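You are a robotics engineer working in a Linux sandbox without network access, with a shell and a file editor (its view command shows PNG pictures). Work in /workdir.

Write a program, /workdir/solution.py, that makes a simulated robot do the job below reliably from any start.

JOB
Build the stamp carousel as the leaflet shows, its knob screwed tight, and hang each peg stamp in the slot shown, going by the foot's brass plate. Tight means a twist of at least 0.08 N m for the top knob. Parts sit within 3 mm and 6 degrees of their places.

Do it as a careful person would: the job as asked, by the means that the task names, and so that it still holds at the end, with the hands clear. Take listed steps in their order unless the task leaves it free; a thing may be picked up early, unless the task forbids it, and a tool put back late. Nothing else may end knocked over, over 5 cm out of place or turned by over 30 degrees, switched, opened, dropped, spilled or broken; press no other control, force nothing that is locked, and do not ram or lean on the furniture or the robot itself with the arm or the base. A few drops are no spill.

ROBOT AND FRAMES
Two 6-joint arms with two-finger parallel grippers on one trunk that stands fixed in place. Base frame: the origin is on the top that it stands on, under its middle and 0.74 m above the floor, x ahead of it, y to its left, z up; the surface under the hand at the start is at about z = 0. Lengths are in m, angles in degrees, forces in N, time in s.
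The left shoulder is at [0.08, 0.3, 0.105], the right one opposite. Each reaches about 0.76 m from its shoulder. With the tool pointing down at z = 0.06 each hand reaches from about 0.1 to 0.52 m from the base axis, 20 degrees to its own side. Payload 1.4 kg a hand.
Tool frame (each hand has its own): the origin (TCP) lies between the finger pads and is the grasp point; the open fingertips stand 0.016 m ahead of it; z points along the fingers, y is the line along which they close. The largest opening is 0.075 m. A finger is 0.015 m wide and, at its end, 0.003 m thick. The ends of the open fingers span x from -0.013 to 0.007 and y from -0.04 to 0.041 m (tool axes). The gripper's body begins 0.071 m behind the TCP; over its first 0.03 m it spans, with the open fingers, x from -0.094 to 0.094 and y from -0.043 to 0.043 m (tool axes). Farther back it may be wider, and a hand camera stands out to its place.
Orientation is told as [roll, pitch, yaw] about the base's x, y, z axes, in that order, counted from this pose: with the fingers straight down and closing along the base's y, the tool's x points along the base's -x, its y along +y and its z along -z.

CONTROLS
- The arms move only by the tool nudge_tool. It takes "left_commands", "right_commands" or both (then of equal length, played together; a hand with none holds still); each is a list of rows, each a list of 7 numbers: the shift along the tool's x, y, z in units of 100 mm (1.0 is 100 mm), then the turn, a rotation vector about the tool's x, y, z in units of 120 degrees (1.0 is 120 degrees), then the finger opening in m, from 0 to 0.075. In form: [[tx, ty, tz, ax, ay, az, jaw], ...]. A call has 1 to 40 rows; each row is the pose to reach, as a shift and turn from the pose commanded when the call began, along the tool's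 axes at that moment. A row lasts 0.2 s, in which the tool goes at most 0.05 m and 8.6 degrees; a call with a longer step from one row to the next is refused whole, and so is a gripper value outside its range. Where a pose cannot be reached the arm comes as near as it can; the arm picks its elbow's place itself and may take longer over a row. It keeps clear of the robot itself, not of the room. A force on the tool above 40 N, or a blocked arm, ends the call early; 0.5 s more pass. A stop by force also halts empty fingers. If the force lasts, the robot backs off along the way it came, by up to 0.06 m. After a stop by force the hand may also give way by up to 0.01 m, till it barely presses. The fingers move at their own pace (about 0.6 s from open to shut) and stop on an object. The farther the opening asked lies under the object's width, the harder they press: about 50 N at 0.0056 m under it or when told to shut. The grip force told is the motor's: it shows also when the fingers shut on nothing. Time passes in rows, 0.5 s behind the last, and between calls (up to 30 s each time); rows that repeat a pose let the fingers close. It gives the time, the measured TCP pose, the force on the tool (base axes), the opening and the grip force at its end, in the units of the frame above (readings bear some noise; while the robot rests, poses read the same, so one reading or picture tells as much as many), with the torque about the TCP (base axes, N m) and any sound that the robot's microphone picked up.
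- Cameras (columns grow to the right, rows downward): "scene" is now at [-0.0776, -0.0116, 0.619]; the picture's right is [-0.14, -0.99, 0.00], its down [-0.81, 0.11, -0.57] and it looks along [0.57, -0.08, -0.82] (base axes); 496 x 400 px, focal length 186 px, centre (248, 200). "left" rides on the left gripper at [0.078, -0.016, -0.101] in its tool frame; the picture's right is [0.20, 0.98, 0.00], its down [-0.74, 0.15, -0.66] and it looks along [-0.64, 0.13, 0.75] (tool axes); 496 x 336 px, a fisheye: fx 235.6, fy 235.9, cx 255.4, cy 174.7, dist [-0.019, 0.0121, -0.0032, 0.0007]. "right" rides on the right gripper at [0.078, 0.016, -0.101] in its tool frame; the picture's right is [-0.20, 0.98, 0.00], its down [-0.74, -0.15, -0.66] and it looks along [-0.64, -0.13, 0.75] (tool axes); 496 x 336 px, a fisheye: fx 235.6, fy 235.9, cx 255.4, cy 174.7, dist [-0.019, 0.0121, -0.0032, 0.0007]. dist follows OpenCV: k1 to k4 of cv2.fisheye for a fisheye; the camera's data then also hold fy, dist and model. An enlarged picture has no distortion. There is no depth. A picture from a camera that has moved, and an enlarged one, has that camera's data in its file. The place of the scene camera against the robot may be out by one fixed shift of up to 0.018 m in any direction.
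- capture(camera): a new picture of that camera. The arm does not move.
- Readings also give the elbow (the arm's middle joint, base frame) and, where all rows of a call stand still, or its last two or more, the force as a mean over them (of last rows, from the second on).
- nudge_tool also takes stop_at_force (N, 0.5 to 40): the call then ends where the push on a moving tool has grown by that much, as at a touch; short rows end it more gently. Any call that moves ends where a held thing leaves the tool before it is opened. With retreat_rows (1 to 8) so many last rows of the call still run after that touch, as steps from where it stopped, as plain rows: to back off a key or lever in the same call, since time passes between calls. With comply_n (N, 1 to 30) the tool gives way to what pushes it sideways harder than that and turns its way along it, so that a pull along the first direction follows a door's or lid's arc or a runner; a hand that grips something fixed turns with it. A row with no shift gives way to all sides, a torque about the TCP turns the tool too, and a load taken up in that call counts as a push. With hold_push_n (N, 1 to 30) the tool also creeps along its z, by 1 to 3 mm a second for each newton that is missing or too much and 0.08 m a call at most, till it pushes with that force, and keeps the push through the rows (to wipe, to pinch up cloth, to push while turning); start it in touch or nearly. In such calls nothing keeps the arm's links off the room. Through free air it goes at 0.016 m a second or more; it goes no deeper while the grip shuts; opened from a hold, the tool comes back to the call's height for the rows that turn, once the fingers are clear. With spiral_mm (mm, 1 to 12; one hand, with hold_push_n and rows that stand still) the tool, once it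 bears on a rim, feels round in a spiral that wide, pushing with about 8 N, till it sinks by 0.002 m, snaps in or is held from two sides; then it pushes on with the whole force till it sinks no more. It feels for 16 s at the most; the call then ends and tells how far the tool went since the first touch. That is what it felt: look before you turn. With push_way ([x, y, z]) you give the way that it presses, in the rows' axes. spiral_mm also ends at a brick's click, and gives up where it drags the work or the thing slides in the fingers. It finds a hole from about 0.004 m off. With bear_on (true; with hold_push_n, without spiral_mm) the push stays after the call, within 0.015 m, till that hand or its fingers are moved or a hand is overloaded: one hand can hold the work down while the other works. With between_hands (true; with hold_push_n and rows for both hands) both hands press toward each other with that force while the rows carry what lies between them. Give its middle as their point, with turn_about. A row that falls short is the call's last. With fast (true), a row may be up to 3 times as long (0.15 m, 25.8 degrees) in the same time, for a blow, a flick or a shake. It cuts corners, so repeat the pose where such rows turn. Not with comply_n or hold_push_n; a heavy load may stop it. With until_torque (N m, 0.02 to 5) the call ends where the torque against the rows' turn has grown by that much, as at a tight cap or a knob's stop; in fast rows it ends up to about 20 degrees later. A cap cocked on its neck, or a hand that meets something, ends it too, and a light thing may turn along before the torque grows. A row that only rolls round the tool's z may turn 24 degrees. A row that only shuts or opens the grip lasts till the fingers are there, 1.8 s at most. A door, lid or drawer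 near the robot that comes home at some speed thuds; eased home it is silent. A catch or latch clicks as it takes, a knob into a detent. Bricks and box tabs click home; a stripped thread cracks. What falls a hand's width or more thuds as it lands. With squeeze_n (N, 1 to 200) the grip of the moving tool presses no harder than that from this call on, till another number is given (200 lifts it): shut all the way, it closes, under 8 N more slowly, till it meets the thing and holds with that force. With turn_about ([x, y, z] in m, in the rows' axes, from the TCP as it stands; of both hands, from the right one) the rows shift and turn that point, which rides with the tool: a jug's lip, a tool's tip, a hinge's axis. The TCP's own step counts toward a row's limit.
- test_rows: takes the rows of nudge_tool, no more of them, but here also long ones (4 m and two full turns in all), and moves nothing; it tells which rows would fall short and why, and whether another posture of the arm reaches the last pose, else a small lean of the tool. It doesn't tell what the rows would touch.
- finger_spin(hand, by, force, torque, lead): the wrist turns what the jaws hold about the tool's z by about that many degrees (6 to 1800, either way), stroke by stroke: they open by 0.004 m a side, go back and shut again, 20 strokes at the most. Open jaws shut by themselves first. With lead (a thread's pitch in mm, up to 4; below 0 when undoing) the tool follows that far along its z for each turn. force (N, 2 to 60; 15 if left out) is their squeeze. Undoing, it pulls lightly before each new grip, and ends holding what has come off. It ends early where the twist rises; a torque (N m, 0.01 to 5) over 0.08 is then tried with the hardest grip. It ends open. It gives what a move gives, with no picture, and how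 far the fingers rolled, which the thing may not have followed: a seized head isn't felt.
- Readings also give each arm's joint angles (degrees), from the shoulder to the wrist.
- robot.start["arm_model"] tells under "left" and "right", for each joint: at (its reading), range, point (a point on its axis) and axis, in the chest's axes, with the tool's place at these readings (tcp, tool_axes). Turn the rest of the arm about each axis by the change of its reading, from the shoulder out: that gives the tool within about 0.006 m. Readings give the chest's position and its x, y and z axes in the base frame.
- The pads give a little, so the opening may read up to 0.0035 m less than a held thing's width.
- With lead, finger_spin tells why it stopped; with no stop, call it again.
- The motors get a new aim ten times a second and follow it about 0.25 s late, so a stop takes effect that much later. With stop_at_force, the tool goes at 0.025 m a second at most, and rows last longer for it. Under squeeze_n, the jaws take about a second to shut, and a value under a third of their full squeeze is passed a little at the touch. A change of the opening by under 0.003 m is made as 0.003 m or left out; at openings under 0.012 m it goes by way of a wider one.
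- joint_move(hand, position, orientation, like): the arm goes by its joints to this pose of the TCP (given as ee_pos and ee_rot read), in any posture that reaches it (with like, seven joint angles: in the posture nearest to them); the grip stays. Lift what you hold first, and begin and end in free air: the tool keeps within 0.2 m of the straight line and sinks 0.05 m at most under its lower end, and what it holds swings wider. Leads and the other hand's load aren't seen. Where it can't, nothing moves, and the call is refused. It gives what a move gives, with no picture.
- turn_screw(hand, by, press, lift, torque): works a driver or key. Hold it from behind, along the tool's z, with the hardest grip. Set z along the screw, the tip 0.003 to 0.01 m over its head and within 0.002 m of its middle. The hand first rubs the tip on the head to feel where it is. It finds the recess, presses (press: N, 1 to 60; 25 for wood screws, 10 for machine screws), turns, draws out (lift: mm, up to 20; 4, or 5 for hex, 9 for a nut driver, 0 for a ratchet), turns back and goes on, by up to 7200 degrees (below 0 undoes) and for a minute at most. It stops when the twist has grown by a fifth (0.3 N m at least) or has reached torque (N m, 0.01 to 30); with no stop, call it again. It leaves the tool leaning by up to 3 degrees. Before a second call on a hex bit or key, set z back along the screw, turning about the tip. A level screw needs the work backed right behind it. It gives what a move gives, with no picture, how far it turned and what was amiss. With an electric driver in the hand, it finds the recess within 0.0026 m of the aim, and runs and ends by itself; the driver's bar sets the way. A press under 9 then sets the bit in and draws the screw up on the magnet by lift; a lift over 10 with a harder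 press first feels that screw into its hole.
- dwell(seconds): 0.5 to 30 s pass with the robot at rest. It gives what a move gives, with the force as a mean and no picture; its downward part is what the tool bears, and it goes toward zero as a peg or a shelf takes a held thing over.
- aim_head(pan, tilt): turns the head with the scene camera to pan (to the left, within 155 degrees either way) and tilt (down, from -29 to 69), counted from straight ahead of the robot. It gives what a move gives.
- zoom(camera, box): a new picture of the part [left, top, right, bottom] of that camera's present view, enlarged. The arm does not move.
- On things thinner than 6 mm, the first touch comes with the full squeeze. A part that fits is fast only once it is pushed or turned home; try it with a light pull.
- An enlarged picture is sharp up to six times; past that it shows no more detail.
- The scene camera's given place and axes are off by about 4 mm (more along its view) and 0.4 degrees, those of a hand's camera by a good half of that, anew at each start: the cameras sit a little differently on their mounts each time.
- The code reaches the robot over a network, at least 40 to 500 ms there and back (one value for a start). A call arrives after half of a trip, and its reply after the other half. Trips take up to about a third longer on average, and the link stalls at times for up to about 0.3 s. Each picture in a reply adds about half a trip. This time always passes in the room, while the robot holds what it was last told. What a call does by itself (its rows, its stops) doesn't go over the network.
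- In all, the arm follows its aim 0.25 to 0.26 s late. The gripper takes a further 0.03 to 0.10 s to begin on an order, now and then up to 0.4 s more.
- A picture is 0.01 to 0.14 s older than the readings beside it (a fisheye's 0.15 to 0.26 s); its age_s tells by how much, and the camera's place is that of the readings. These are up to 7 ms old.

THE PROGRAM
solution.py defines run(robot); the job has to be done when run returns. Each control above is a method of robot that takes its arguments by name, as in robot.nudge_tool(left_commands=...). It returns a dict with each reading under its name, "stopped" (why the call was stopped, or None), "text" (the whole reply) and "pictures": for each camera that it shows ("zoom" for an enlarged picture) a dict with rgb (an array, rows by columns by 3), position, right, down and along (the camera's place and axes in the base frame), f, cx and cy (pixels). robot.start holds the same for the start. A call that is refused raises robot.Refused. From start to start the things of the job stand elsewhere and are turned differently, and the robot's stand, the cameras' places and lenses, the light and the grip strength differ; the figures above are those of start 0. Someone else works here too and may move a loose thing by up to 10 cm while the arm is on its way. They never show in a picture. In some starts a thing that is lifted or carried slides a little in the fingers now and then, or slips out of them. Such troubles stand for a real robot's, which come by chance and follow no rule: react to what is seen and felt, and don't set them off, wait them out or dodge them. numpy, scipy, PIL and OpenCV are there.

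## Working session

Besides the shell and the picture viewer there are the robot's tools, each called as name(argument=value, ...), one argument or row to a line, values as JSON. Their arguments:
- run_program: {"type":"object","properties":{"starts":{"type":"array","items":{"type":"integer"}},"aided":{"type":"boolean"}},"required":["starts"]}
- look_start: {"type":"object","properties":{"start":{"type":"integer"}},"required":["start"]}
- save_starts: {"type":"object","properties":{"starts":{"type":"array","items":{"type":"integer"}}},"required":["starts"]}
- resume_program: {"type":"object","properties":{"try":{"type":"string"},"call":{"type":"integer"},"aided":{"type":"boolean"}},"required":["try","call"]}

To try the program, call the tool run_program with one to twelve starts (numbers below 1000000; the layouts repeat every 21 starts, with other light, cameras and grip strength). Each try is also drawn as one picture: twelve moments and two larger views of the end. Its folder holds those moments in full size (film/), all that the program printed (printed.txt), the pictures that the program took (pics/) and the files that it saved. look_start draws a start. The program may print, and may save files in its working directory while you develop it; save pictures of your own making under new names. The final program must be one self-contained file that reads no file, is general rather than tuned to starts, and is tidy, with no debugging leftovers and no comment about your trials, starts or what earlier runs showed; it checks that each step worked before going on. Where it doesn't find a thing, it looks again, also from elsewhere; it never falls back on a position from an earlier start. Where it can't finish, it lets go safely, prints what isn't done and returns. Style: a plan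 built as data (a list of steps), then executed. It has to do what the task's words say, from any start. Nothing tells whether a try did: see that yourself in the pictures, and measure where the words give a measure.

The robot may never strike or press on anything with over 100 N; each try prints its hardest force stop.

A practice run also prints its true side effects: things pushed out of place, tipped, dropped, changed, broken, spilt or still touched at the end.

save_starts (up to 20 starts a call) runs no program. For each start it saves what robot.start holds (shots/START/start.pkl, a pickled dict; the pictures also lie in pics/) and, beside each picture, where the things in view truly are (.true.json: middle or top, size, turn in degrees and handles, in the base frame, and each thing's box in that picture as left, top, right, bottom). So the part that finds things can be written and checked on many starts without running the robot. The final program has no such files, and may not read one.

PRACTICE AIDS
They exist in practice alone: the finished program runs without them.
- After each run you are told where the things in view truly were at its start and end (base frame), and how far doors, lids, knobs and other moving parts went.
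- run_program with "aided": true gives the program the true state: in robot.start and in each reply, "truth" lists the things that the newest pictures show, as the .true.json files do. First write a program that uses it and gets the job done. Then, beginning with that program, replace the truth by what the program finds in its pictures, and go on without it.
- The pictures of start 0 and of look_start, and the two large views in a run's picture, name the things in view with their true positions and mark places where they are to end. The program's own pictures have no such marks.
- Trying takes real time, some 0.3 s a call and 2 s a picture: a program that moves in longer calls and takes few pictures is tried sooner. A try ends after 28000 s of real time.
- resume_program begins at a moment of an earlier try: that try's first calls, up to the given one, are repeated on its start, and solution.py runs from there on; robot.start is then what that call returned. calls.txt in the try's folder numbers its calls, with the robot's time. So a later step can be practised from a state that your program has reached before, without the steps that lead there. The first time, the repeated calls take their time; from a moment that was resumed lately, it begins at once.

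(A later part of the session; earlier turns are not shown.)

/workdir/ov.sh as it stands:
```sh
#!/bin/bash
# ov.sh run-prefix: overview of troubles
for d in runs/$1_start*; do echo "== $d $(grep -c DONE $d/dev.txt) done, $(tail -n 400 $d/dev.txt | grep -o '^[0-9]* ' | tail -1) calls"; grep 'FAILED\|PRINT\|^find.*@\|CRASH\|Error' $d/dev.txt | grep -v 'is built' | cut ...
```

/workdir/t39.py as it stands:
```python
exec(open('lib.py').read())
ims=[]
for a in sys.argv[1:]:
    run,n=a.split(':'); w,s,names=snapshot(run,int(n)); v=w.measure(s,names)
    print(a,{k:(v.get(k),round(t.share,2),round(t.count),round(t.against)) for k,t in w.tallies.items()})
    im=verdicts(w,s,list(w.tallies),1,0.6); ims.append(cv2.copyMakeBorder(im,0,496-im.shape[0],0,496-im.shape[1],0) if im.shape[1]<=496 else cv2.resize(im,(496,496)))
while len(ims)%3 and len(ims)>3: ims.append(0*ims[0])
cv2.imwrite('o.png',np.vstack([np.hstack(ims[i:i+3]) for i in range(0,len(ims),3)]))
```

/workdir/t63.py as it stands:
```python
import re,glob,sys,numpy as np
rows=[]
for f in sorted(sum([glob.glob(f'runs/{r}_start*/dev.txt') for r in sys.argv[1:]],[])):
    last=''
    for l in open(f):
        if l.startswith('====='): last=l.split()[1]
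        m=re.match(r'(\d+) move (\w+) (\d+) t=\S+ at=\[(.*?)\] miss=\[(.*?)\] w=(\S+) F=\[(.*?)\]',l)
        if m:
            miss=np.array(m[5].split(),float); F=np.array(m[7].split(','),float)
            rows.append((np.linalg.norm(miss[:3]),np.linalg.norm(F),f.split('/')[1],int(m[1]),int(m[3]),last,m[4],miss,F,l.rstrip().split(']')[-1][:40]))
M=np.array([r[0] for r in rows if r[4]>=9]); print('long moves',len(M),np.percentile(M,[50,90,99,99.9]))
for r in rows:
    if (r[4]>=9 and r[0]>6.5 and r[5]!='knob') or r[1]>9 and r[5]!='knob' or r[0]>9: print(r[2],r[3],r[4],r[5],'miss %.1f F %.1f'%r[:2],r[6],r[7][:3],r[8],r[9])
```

```bash
cd /workdir && ./ov.sh 036 170 | head -70; python3 t63.py 036 | head -40
```

```text
== runs/036_start43 18 done, 594  calls
PRINT the knob: the knob has missed the stud
PRINT the knob: the hand has met something
PRINT the knob: the hand has met something
PRINT the knob: the hand has met something
PRINT the knob: the knob has missed the stud
PRINT the knob: the hand has met something
PRINT the knob: the hand has met something
PRINT the knob: the hand has met something
PRINT the knob: the hand has met something
PRINT the knob: the hand has met something
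PRINT the knob: the hand has met something
PRINT the knob: the hand has met something
FAILED the knob calls 45 real 380 cpu 7
PRINT clearing the hands: the hand has met something
PRINT clearing the hands: the hand has met something
PRINT clearing the hands: the hand has met something
PRINT clearing the hands: stopped in row 5 (left hand): the force on the tool passed its limit at 40 N (the readings are from after the stop); the commanded pose is now t
PRINT clearing the hands: the hand has met something
PRINT clearing the hands: stopped in row 8 (left hand): the force on the tool passed its limit at 45 N (the readings are from after the stop); the commanded pose is now t
PRINT clearing the hands: knob has slipped out of the fingers
PRINT Not done: the knob
== runs/036_start44 19 done, 637  calls
PRINT the upper sleeve: sleeve2 needs a second look
PRINT the small black stamp: black has slipped out of the fingers
find scene zoom black:0.97@[ 236.7 -311.3   10.6][-0.9 -0.5 -0.1]
find right zoom black:0.91@[ 236.3 -310.9   10.6][-0.9 -0.5 -0.1]
== runs/036_start45 19 done, 594  calls
== runs/036_start46 19 done, 568  calls
== runs/036_start47 19 done, 608  calls
PRINT the lower sleeve: sleeve2 sticks on the spindle
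== runs/036_start48 19 done, 575  calls
== runs/036_start49 19 done, 581  calls
== runs/036_start50 19 done, 587  calls
== runs/036_start51 19 done, 586  calls
== runs/036_start52 19 done, 644  calls
PRINT the lower sleeve: sleeve2 sticks on the spindle
PRINT the large blue stamp: blue not found in its place
find scene zoom blue:0.94@[131.6  84.6  15.5][-1.   0.2 -0.1]
find left zoom blue:0.91@[132.   84.6  15.5][-1.   0.2 -0.1]
== runs/036_start53 19 done, 576  calls
== runs/036_start54 19 done, 637  calls
PRINT the large purple stamp: purple has slipped out of the fingers
find scene zoom purple:0.94@[167.9 185.2  15.5][-0.5  0.8 -0.1]
find left zoom purple:0.96@[167.8 185.4  15.5][-0.5  0.8 -0.1]
PRINT the large pink stamp: pink has slipped out of the fingers
find scene zoom pink:1.00@[251.1 184.4  15.5][-0.8 -0.6 -0.1]
find left zoom pink:0.93@[251.1 184.5  15.5][-0.8 -0.6 -0.1]
long moves 1528 [ 1.40356688  3.12457989 17.04346908 88.96748906]
036_start43 489 26 knob miss 17.1 F 12.7 305.2  30.  175.4 [12.  -4.7 11.2] [ -0.7   1.3 -12.6] 
036_start43 490 8 knob miss 12.9 F 12.9 296.5  32.1 206.2 [ 8.7 -2.2  9.3] [ -0.6   1.  -12.8] 
036_start43 491 7 knob miss 12.4 F 12.6 288.   33.6 237.5 [ 8.5 -1.5  8.9] [ -0.7   0.5 -12.6] 
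036_start43 492 7 knob miss 17.2 F 11.0 277.8  37.9 264.7 [10.2 -4.3 13.2] [  0.2   1.  -11. ] 
036_start43 493 6 knob miss 16.2 F 11.3 302.4  15.  177.7 [12.1  5.3  9.3] [  0.1  -0.8 -11.3] 
036_start43 506 15 knob miss 88.2 F 18.9 437.6 212.9 152.4 [-58.7   9.4 -65.1] [-1.3  0.8 18.8] 
036_start43 507 18 knob miss 24.4 F 9.3 426.5 216.4 171.  [10.9 -3.4 21.6] [-2.1 -0.4 -9.1] 
036_start43 508 9 knob miss 87.3 F 22.6 440.8 208.5 149.1 [-60.8   5.6 -62.4] [-1.   1.2 22.5] 
036_start43 509 18 knob miss 22.0 F 11.1 429.9 210.9 170.5 [10.6 -3.3 19. ] [  0.6   0.4 -11.1] 
036_start43 510 11 knob miss 78.6 F 17.1 430.  208.8 145.7 [-50.5  15.6 -58.2] [-1.9 -2.1 16.9] 
036_start43 511 17 knob miss 28.5 F 11.5 417.  214.4 161.  [13.  -4.6 24.9] [  1.1  -0.5 -11.4] 
036_start43 512 10 knob miss 75.1 F 28.7 429.8 212.5 143.1 [-49.9   1.7 -56.1] [-11.4  -2.   26.3] 
036_start43 513 17 knob miss 16.5 F 11.8 421.3 213.4 169.2 [ 8.3 -1.5 14.2] [ -1.1  -0.8 -11.7] 
036_start43 514 6 knob miss 72.1 F 23.1 425.4 208.6 141.2 [-46.8   9.6 -54. ] [-7.9 -1.1 21.7] 
036_start43 515 16 knob miss 24.1 F 12.2 414.1 212.2 160.5 [11.2 -3.6 21. ] [ -0.9   0.7 -12.1] 
036_start43 516 8 knob miss 18.9 F 12.4 404.7 214.5 184.4 [ 9.4 -2.3 16.2] [ -0.6   0.  -12.4] 
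036_start43 518 8 knob miss 16.0 F 12.8 396.3 216.5 211.2 [ 8.4 -2.1 13.5] [ -0.8   0.7 -12.8] 
036_start43 519 7 knob miss 12.4 F 12.7 389.1 218.8 241.4 [ 7.3 -1.8  9.9] [ -0.3  -0.1 -12.7] 
036_start43 520 7 knob miss 9.9 F 12.8 383.2 219.8 273.8 [ 6.  -0.6  7.8] [ -1.7   0.7 -12.7] 
036_start43 521 9 knob miss 77.5 F 15.9 430.6 212.2 144.1 [-51.8  10.1 -56.8] [-3.1  0.9 15.6] 
036_start43 524 8 knob miss 87.5 F 6.2 319.1 221.5 153.6 [ 58.4   3.5 -65. ] [ 2.6  0.  -5.6]  stopped in row 5 (left hand): the force
036_start43 525 5 knob miss 11.6 F 11.4 269.5 232.7 196.  [10.4 -2.7  4.3] [  0.2   0.3 -11.4] 
036_start43 526 8 knob miss 58.8 F 17.2 417.6 206.9 128.7 [-38.2  17.5 -41.2] [ 0.5 -2.3 17. ] 
036_start43 529 8 knob miss 61.7 F 13.6 407.3 199.  136.2 [-28.   25.4 -48.8] [-6.4  0.5 12. ]  stopped in row 8 (left hand): the force
036_start43 530 8 knob miss 10.3 F 11.8 280.5 234.5 209.6 [-0.6 -4.5 -9.3] [ -1.    1.3 -11.7] 
036_start43 531 8 knob miss 35.0 F 22.5 396.3 217.7 117.5 [-17.    6.7 -29.8] [-5.  -0.6 21.9] 
036_start43 533 3 knob miss 11.5 F 1.3 287.8 230.3 208.3 [-7.8 -0.3 -8.4] [-0.1  0.5 -1.2] 
036_start43 534 8 knob miss 21.8 F 1.9 303.7 229.4 252.9 [-19.7   2.9  -8.9] [-0.3 -0.3 -1.9] 
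036_start43 535 8 knob miss 39.1 F 0.3 245.3 358.3 279.3 [-25.4   1.9 -29.6] [-0.1 -0.1  0.3] 
036_start43 542 10 knob miss 22.2 F 0.9 218.5 223.6 185.2 [21.4 -3.6  4.9] [0.6 0.5 0.5] 
036_start43 544 10 knob miss 37.9 F 1.4 385.7 179.4 152.5 [ 4.5  0.6 37.6] [-0.7  0.3 -1.2] 
036_start43 546 18 knob miss 10.3 F 0.7 369.2  86.9 206.6 [-9.2  3.1  3.4] [0.6 0.2 0.4] 
036_start43 548 8 knob miss 19.7 F 1.7 229.   21.3 209.5 [  1.   -1.2 -19.6] [-0.1 -1.4  0.9] 
036_start43 550 15 knob miss 15.3 F 0.6 207.1 122.5 194.7 [  2.8  -2.5 -14.8] [ 0.  -0.5  0.3] 
036_start43 552 15 knob miss 17.0 F 0.4 232.5 356.6 260.7 [-12.6   3.5 -10.8] [-0.1  0.   0.4] 
036_start43 571 10 knob miss 15.3 F 0.7 225.8 223.2 185.1 [14.1 -3.3  5. ] [0.  0.3 0.6] 
036_start43 573 10 knob miss 35.6 F 0.7 384.6 182.5 155.  [ 5.6 -2.5 35.1] [-0.2 -0.6 -0.2] 
036_start43 575 18 knob miss 9.2 F 1.4 367.   86.2 205.4 [-7.   3.8  4.6] [ 0.7 -0.5 -1.1] 
036_start43 577 8 knob miss 20.1 F 0.3 229.5  21.1 210.  [  0.5  -1.  -20.1] [0.  0.1 0.3] 
```

```bash
cd /workdir && grep -n "=====\|PRINT\|blue" runs/036_start52/dev.txt | cut -c1-200 | head -40; grep -n "thud" runs/036_start*/dev.txt | cut -c1-220
```

```text
3:find scene zoom foot:0.90 lwheel:0.99 swheel:0.97 red:0.99 orange:1.00 yellow:1.00 green:1.00 teal:0.98 blue:0.98 purple:1.00 pink:1.00 brown:1.00 black:0.97 grey:0.96 white:0.95 collar1:1.00 collar
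39:===== knob right tilt 22 spin 40 cost 0.0/0.0 at [425.6 -19.4   0. ] out [0. 0. 0.]
57:===== collar2 left tilt 28 spin 0 cost 6.7/0.2 at [470.8 200.7   0. ] out [0. 0. 0.]
86:===== sleeve2 left tilt 28 spin 10 cost 4.0/0.2 at [345.6 196.3   0. ] out [0. 0. 0.]
108:PRINT the lower sleeve: sleeve2 sticks on the spindle
132:===== lwheel right tilt 34 spin 300 cost 1.2/0.0 at [ 419.3 -171.6    0. ] out [0. 0. 0.]
162:===== teal left tilt 22 spin 310 cost 5.2/0.0 at [251.6 122.1   0. ] out [0. 0. 0.]
189:===== green left tilt 30 spin 330 cost 5.4/0.0 at [358.  136.7   0. ] out [0. 0. 0.]
214:===== blue left tilt 22 spin 300 cost 4.6/0.0 at [198.3  63.    0. ] out [0. 0. 0.]
216:203 see left full n=236 low=blue:0.00/28! dtool=[ 0.9  1.1 -1.3  0.3 -0.1  0.1]
217:find left  blue:0.00
218:PRINT the large blue stamp: blue not found in its place
221:find scene zoom blue:0.94@[131.6  84.6  15.5][-1.   0.2 -0.1]
224:find left zoom blue:0.91@[132.   84.6  15.5][-1.   0.2 -0.1]
225:===== blue right tilt 89 spin 0 cost 16.4/11.8 at [132.   84.6  15.5] out [0. 0. 0.]
236:224 see right zoom n=138 low= dtool=[ 0.9  0.4  0.4  0.1 -0.2  0.1] held blue 0.98/107 off=[ 1.2  0.3 -2.  -0.  -0.4  0.5] onfoot=[ -5.3 219.6 154.6] lean=[ 26.6 -49.1]
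238:226 see left full n=71 low= dtool=[ 0.8 -1.3  0.   0.3 -0.1 -0.1] held blue 1.00/13 off=[ 2.3  1.2 -4.5 -0.   0.   0.7] onfoot=[ -5.  219.2 158.1] lean=[ 26.6 -49. ]
240:228 see left zoom n=58 low= dtool=[ 0.3  0.5 -0.3 -0.  -0.   0. ] held blue 0.98/59 off=[ 2.3  0.1 -4.8 -0.2  0.2  1.7] onfoot=[ -4.1 219.8 157.9] lean=[ 25.8 -49.3]
247:235 see left full n=151 low= dtool=[ 1.4  0.9  0.9 -0.1  0.   0.3] held blue 1.00/16 off=[-0.1 -0.3 -0.2  0.3  0.3 -0.1] onfoot=[-39.5 -92.   65.6] lean=[-2.4 -0.6]
248:236 see left zoom n=249 low= dtool=[ 0.   0.1  0.1 -0.  -0.   0. ] held blue 1.00/62 off=[-0.4 -0.2 -0.9  0.  -0.6 -0. ] onfoot=[-39.6 -92.   66.4] lean=[-2.5 -1.5]
250:238 see left zoom n=245 low= dtool=[ 0.  -0.1  0.1  0.   0.   0. ] held blue 1.00/96 off=[-0.4 -0.1 -0.9 -0.2 -0.6 -0.5] onfoot=[-30.  -77.9  31.2] lean=[-2.5 -0.5]
259:DONE the large blue stamp off [0.8 0.7 0.1] [-0.   0.1 -0. ] wheel [ 1.  -2.1 -0.5] calls 45 real 106 cpu 15
260:CHECKPOINT 247 the large blue stamp
261:===== pink left tilt 22 spin 330 cost 4.4/0.0 at [236.7 178.2   0. ] out [0. 0. 0.]
285:===== red right tilt 22 spin 80 cost 4.3/0.0 at [153.4 123.9   0. ] out [0. 0. 0.]
309:===== orange left tilt 22 spin 340 cost 4.7/0.0 at [335.2 240.9   0. ] out [0. 0. 0.]
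334:===== yellow left tilt 30 spin 0 cost 5.4/0.3 at [172.7 221.1   0. ] out [0. 0. 0.]
355:===== purple left tilt 22 spin 10 cost 4.3/0.1 at [226.7 258.1   0. ] out [0. 0. 0.]
383:===== sleeve1 left tilt 28 spin 340 cost 0.7/0.0 at [393.8 194.4   0. ] out [0. 0. 0.]
408:===== swheel left tilt 28 spin 30 cost 0.4/0.0 at [169.2 -51.5   0. ] out [0. 0. 0.]
436:===== white right tilt 22 spin 20 cost 4.3/0.0 at [ 267.4 -209.5    0. ] out [0. 0. 0.]
459:===== black right tilt 22 spin 10 cost 4.6/0.1 at [ 153.2 -202.9    0. ] out [0. 0. 0.]
484:===== brown right tilt 30 spin 350 cost 5.8/0.1 at [ 211.5 -247.     0. ] out [0. 0. 0.]
508:===== grey right tilt 30 spin 340 cost 7.5/0.0 at [ 265.2 -296.4    0. ] out [0. 0. 0.]
533:===== collar1 left tilt 28 spin 0 cost 4.1/0.0 at [422.8 244.2   0. ] out [0. 0. 0.]
558:===== knob right tilt 34 spin 40 cost 0.6/0.0 at [ 328.7 -278.6    0. ] out [0. 0. 0.]
690:PRINT The carousel is built.
runs/036_start43/dev.txt:591:533 move left 3 t=889.4 at=[287.8 230.3 208.3] miss=[-7.8 -0.3 -8.4 -0.4  2.5 -0.4] w=28.9 F=[-0.1, 0.5, -1.2] T=[0.0, 0.02, 0.01]  ['heard: thud, thud, thud, thud']
```

```bash
cd /workdir && sed -n 160,218p runs/036_start52/dev.txt | cut -c1-210; cat t55.py; ls runs/036_start52/pics | sed -n 1,5p
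```

```text
DONE the large wheel off [-0.5  0.   0.2] [0.1 0.  0.3] wheel [0.1 0.  0.3] calls 31 real 58 cpu 3
CHECKPOINT 153 the large wheel
===== teal left tilt 22 spin 310 cost 5.2/0.0 at [251.6 122.1   0. ] out [0. 0. 0.]
154 move right 17 t=309.9 at=[ 218.7 -362.4  252.5] miss=[ 0.8  3.2 -1.3 -0.1  0.1  0.3] w=32.9 F=[-0.3, -0.9, -0.9] T=[-0.04, -0.07, 0.0]  
155 move left 13 t=313.6 at=[249.2 121.2  92.5] miss=[-0.3  4.2  0.4  0.1 -0.   0.3] w=34.7 F=[-0.8, -1.5, 0.3] T=[-0.02, 0.04, -0.02]  
156 see left full n=361 low= dtool=[-0.1  0.4 -0.1 -0.1 -0.1 -0.1]
157 move left 6 t=316.6 at=[249.9 127.3  68.8] miss=[-0.9 -2.1  0.1  0.1  0.1 -0.3] w=34.7 F=[-0.6, 0.3, 0.1] T=[0.0, -0.02, 0.01]  
158 see left zoom n=235 low= dtool=[ 0.6  0.6 -0.7 -0.  -0.2  0. ]
159 move left 4 t=319.1 at=[249.5 125.8  54.7] miss=[-0.7 -0.6 -1.6 -0.1 -0.2 -0. ] w=34.7 F=[-0.1, -0.3, -0.7] T=[-0.01, 0.0, 0.01]  
160 move left 3 t=320.6 at=[248.5 126.9  52.6] miss=[ 0.4 -1.6  0.5 -0.1 -0.3 -0. ] w=34.7 F=[0.3, -0.2, 1.1] T=[0.02, 0.0, 0.02]  
161 move left 3 t=322.2 at=[247.7 126.1  52.3] miss=[ 1.1 -0.9  0.7 -0.2 -0.1  0.1] w=34.7 F=[0.6, -0.5, 0.4] T=[0.01, 0.04, -0.03]  
162 move left 3 t=324.6 at=[248.6 125.2  53.1] miss=[-0.5  0.1 -0.4 -0.1 -0.   0. ] w=18.6 F=[0.1, 0.4, 0.3] T=[0.0, 0.0, -0.02]  
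163 move left 6 t=326.7 at=[248.3 125.   93.3] miss=[ 0.1  0.1 -0.1 -0.   0.   0.1] w=18.6 F=[0.6, 0.8, -0.1] T=[-0.03, 0.01, -0.01]  
164 move left 14 t=330.5 at=[397.6  73.2 120.7] miss=[ 1.4 -1.5 -0.6  0.1 -0.1  0.2] w=18.6 F=[0.7, -0.3, 0.3] T=[0.03, -0.01, 0.0]  
165 see left full n=211 low= dtool=[-0.  -0.2  0.5 -0.1  0.  -0.1] held teal 1.00/27 off=[ 0.3 -0.9 -0.8  0.7  1.  -0.2] onfoot=[-91.5 -38.1  68.9] lean=[-1.2 -0.8]
166 see left zoom n=170 low= dtool=[-0.   0.   0.1 -0.   0.  -0. ] held teal 0.98/96 off=[ 0.2 -0.9 -1.6  1.   0.5 -0.2] onfoot=[-91.3 -38.1  69.7] lean=[-0.8 -1.1]
167 move left 10 t=335.0 at=[388.1  65.3  84.1] miss=[-1.2 -0.8  0.5  0.1 -0.   0.1] w=18.6 F=[1.1, -0.8, 0.1] T=[0.03, 0.04, -0.04]  
168 see left zoom n=115 low= dtool=[ 0.7  0.4 -0.1  0.  -0.  -0. ] held teal 0.99/37 off=[ 0.2 -0.9 -1.8  1.   0.6 -0.2] onfoot=[-82.2 -33.3  32.7] lean=[-0.1 -0.2]
169 move left 3 t=337.3 at=[387.3  64.   85.3] miss=[-0.7  0.3 -0.4  0.3 -0.2 -0. ] w=18.6 F=[0.2, 0.6, 0.1] T=[-0.02, 0.01, -0.04]  
170 move left 3 t=338.9 at=[387.7  64.4  85.1] miss=[-1.  -0.2 -0.3 -0.2  0.2 -0. ] w=18.6 F=[-1.1, 0.6, -1.0] T=[0.02, -0.04, -0.01]  
171 move left 5 t=340.8 at=[377.4  58.2  84.7] miss=[-0.3  0.5  0.  -0.3  0.1  0.1] w=18.6 F=[0.0, -0.5, -0.8] T=[0.01, 0.03, -0.06]  
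172 move left 6 t=343.0 at=[365.9  52.8  83.5] miss=[-0.5 -1.  -0.8 -0.1  0.2  0.2] w=18.6 F=[1.6, 0.1, 0.7] T=[0.02, 0.03, -0.01]  
173 move left 4 t=344.7 at=[365.5  51.8  83.6] miss=[-3.4 -2.  -0.9 -0.5  0.8  0.1] w=18.6 F=[0.8, 1.2, 0.2] T=[0.02, -0.02, 0.0]  
174 move left 5 t=346.7 at=[366.1  51.6  80.7] miss=[-0.8  0.5 -2.1 -0.1  0.2 -0.2] w=18.6 F=[0.4, -0.7, 0.4] T=[0.03, -0.04, 0.0]  
175 move left 3 t=348.7 at=[365.9  51.5  79.8] miss=[-0.2  0.4 -0.5  0.1 -0.1 -0. ] w=28.5 F=[0.2, 0.4, 0.8] T=[0.05, 0.0, 0.0]  
176 move left 8 t=351.3 at=[366.5  51.4 119.2] miss=[-0.7  0.1  0.6  0.3 -0.  -0.2] w=28.5 F=[-1.3, 0.6, -0.3] T=[-0.02, 0.02, 0.01]  
177 see left zoom n=202 low= dtool=[ 0.3  0.1 -0.1  0.  -0.1  0.1]
DONE the large teal stamp off [-1.   0.6 -0.1] [ 0.  -0.1 -0. ] wheel [ 0.6 -1.4 -0.8] calls 24 real 45 cpu 2
CHECKPOINT 178 the large teal stamp
===== green left tilt 30 spin 330 cost 5.4/0.0 at [358.  136.7   0. ] out [0. 0. 0.]
179 move left 7 t=356.7 at=[352.6 138.6  91.9] miss=[-0.4  1.1  1.   0.1 -0.2 -0.2] w=34.7 F=[0.8, -0.1, -0.4] T=[0.01, 0.0, 0.03]  
180 see left full n=280 low= dtool=[ 0.1  1.9  0.4 -0.1 -0.1  0.1]
181 move left 6 t=359.8 at=[350.3 138.5  69.2] miss=[ 2.2  0.9 -0.4  0.2 -0.2  0.1] w=34.7 F=[0.8, -1.2, 0.5] T=[0.0, 0.0, -0.01]  
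182 see left zoom n=154 low= dtool=[ 0.6 -0.5 -0.8 -0.1 -0.1 -0. ]
183 move left 4 t=362.2 at=[349.6 138.9  52.6] miss=[ 2.8  0.8  0.4  0.2 -0.   0.1] w=34.7 F=[0.5, -0.2, -0.1] T=[0.01, 0.02, -0.01]  
184 move left 3 t=363.8 at=[350.2 139.8  52.8] miss=[ 2.3 -0.   0.1  0.2 -0.  -0. ] w=34.7 F=[-1.5, -0.9, 0.7] T=[-0.03, -0.03, 0.01]  
185 move left 3 t=365.4 at=[352.1 139.3  53.2] miss=[ 0.4  0.5 -0.3 -0.   0.  -0.1] w=34.7 F=[-1.1, 0.7, 0.7] T=[-0.02, 0.0, -0.01]  
186 move left 3 t=367.7 at=[352.1 139.5  52.8] miss=[ 0.2  0.1  0.2 -0.   0.  -0. ] w=18.6 F=[-0.8, 0.3, 0.1] T=[-0.01, 0.0, 0.03]  
187 move left 6 t=369.9 at=[351.8 139.3  92.5] miss=[ 0.1 -0.   0.4  0.  -0.1  0. ] w=18.6 F=[0.3, -1.1, -0.7] T=[0.0, 0.04, 0.01]  
188 move left 13 t=373.6 at=[408.1  -5.3 113. ] miss=[ 0.3  0.4  4.9 -0.4 -0.3  0.3] w=18.6 F=[1.5, -1.5, 0.8] T=[0.0, 0.0, 0.03]  
189 see left full n=164 low= dtool=[-0.1 -0.4 -0.5  0.   0.  -0.2] held green 0.94/29 off=[ 1.   0.1 -1.1 -0.2  1.3  0.2] onfoot=[-90.4  40.1  60. ] lean=[-3.   0.5]
190 see left zoom n=183 low= dtool=[-0. -0.  0. -0.  0. -0.] held green 0.98/103 off=[ 0.3  0.3 -1.2 -0.6  0.3  0.2] onfoot=[-90.9  40.   60.5] lean=[-2.   0.5]
191 move left 10 t=378.2 at=[393.7   0.   86.3] miss=[ 0.5 -0.7 -2.5 -0.2 -0.3  0.1] w=18.6 F=[1.2, -1.0, 0.9] T=[0.02, -0.03, 0.01]  
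192 see left zoom n=124 low= dtool=[ 0.9  0.7 -0.2  0.1 -0.  -0.1] held green 0.97/39 off=[ 0.3  0.3 -1.2 -0.6  0.3  0.2] onfoot=[-78.8  32.7  34.1] lean=[-1.8 -0.5]
193 move left 3 t=380.6 at=[393.6  -0.6  86.1] miss=[ 0.1 -0.7 -2.4 -0.  -0.1 -0.2] w=18.6 F=[0.6, -0.4, 0.0] T=[0.0, 0.05, -0.02]  
194 move left 5 t=382.4 at=[384.6   1.7  84.7] miss=[-1.4 -0.  -0.8  0.  -0.2 -0.2] w=18.6 F=[1.3, 0.0, 0.3] T=[0.0, -0.01, 0.0]  
195 move left 6 t=384.6 at=[371.4   4.1  83.3] miss=[-1.3  1.  -1.1  0.2  0.5 -0.2] w=18.6 F=[1.2, -0.5, 0.4] T=[-0.02, -0.01, 0.0]  
196 move left 4 t=386.3 at=[370.6   4.4  84.8] miss=[-4.2  1.9 -2.5  0.9  1.3 -0.1] w=18.6 F=[2.7, -1.3, 0.0] T=[0.0, -0.04, -0.01]  
197 move left 5 t=388.3 at=[372.3   5.9  79.6] miss=[-1.4  0.1 -1.6  0.3  0.6  0.1] w=18.6 F=[-0.1, 0.9, 0.2] T=[-0.03, -0.03, -0.02]  
198 move left 3 t=390.1 at=[370.2   7.3  77.6] miss=[ 1.2 -1.5  1.1 -0.4 -0.4  0.2] w=28.5 F=[-0.3, -1.1, 0.0] T=[0.0, 0.02, 0.04]  
199 move left 7 t=392.4 at=[367.5   8.3 117.6] miss=[ 2.5 -1.1  0.1 -0.2 -0.5  0.1] w=28.5 F=[0.2, 0.9, -0.8] T=[-0.02, -0.01, -0.02]  
200 see left zoom n=239 low= dtool=[ 0.7  0.5 -0.6  0.1 -0.  -0. ]
DONE the large green stamp off [-0.9  0.6 -0. ] [ 0.  -0.1 -0. ] wheel [ 0.6 -1.9  0.5] calls 22 real 40 cpu 2
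CHECKPOINT 201 the large green stamp
===== blue left tilt 22 spin 300 cost 4.6/0.0 at [198.3  63.    0. ] out [0. 0. 0.]
202 move left 17 t=400.4 at=[195.1  66.4  90.1] miss=[ 0.3 -0.5  3.5 -0.4 -0.2 -0.1] w=34.4 F=[0.1, -0.2, 0.0] T=[0.03, -0.01, 0.02]  
203 see left full n=236 low=blue:0.00/28! dtool=[ 0.9  1.1 -1.3  0.3 -0.1  0.1]
find left  blue:0.00
PRINT the large blue stamp: blue not found in its place
from lib import *
ims=[]
for a in sys.argv[1:]:
    run,n=a.split(':'); R=Replay(run); first=int(open(R.dir+'/first.txt').read()) if os.path.exists(R.dir+'/first.txt') else 0
    im=list(R.reply(int(n)-first)['pictures'].values())[0]['rgb'][:,:,::-1]; im=(255*(im/255.)**0.8).astype('u1')
    ims.append(cv2.copyMakeBorder(im,0,496-im.shape[0],0,496-im.shape[1],0))
while len(ims)%3 and len(ims)>3: ims.append(0*ims[0])
cv2.imwrite('o.png',np.vstack([np.hstack(ims[i:i+3]) for i in range(0,len(ims),3)]))
000_left.json
000_left.png
000_right.json
000_right.png
000_scene.json
```

```bash
cd /workdir && python3 t39.py 036_start52:156 036_start52:165 036_start52:180 036_start52:189 036_start52:203 036_start52:158; ls runs/036_start52/film runs/036_start52; sed -n 1,12p runs/036_start52/calls.txt
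```

```text
036_start52:156 {'foot': (True, np.float64(0.98), 32, 0), 'lwheel': (True, np.float64(0.98), 37, 0), 'swheel': (True, np.float64(0.98), 53, 0), 'red': (True, np.float64(1.0), 10, 0), 'orange': (True, np.float64(0.99), 28, 0), 'green': (True, np.float64(1.0), 25, 0), 'teal': (True, np.float64(1.0), 32, 0), 'blue': (True, np.float64(1.0), 31, 0), 'pink': (True, np.float64(0.96), 33, 0), 'brown': (True, np.float64(1.0), 10, 0), 'black': (True, np.float64(1.0), 12, 0), 'grey': (True, np.float64(0.97), 8, 0), 'white': (True, np.float64(1.0), 11, 0), 'collar1': (True, np.float64(0.98), 11, 0), 'sleeve1': (True, np.float64(1.0), 22, 0), 'knob': (True, np.float64(1.0), 6, 0)}
036_start52:165 {'foot': (True, np.float64(0.97), 22, 0), 'lwheel': (True, np.float64(1.0), 74, 0), 'orange': (True, np.float64(1.0), 26, 0), 'green': (True, np.float64(1.0), 28, 0), 'teal': (True, np.float64(1.0), 27, 0), 'collar1': (True, np.float64(1.0), 12, 0), 'sleeve1': (True, np.float64(0.98), 23, 0)}
036_start52:180 {'foot': (True, np.float64(0.96), 58, 1), 'lwheel': (True, np.float64(0.98), 81, 0), 'orange': (True, np.float64(1.0), 39, 0), 'green': (True, np.float64(0.98), 35, 1), 'teal': (True, np.float64(1.0), 12, 0), 'white': (None, np.float64(1.0), 5, 0), 'collar1': (True, np.float64(1.0), 19, 0), 'sleeve1': (True, np.float64(0.99), 29, 0), 'knob': (True, np.float64(1.0), 7, 0)}
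036_start52:189 {'foot': (True, np.float64(0.92), 40, 0), 'lwheel': (True, np.float64(0.97), 64, 0), 'green': (True, np.float64(0.94), 29, 1), 'teal': (True, np.float64(1.0), 10, 0), 'collar1': (True, np.float64(1.0), 6, 0), 'sleeve1': (True, np.float64(0.98), 22, 0)}
036_start52:203 {'foot': (True, np.float64(0.98), 31, 0), 'lwheel': (True, np.float64(0.97), 40, 0), 'swheel': (True, np.float64(0.98), 66, 0), 'red': (True, np.float64(1.0), 12, 0), 'orange': (None, np.float64(0.86), 5, 0), 'teal': (True, np.float64(1.0), 8, 0), 'blue': (False, np.float64(0.0), 28, 27), 'pink': (True, np.float64(0.96), 36, 1), 'brown': (True, np.float64(1.0), 11, 0), 'black': (True, np.float64(1.0), 13, 0), 'sleeve1': (True, np.float64(0.98), 19, 0)}
036_start52:158 {'foot': (True, np.float64(0.93), 42, 0), 'teal': (True, np.float64(0.99), 155, 0), 'pink': (True, np.float64(0.98), 43, 0)}
runs/036_start52:
calls.txt
ck121.pkl
ck153.pkl
ck178.pkl
ck201.pkl
ck247.pkl
ck269.pkl
ck291.pkl
ck314.pkl
ck333.pkl
ck355.pkl
ck358.pkl
ck381.pkl
ck39.pkl
ck407.pkl
ck428.pkl
ck451.pkl
ck473.pkl
ck492.pkl
ck495.pkl
ck518.pkl
ck55.pkl
ck642.pkl
ck645.pkl
ck646.pkl
ck82.pkl
dev.txt
film
film.png
log.pkl
m
pics
printed.txt
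solution.py
start.pkl

runs/036_start52/film:
00_0s.png
01_51s.png
02_108s.png
03_155s.png
04_221s.png
05_314s.png
06_484s.png
07_665s.png
08_824s.png
09_964s.png
10_1192s.png
11_1369s.png
1 1.3 s aim_head
2 4.7 s nudge_tool
3 8.1 s nudge_tool
4 8.5 s capture
5 9.2 s zoom
6 9.8 s zoom
7 10.4 s zoom
8 11.0 s zoom
9 11.7 s zoom
10 12.3 s zoom
11 28.8 s nudge_tool
12 29.2 s capture
```

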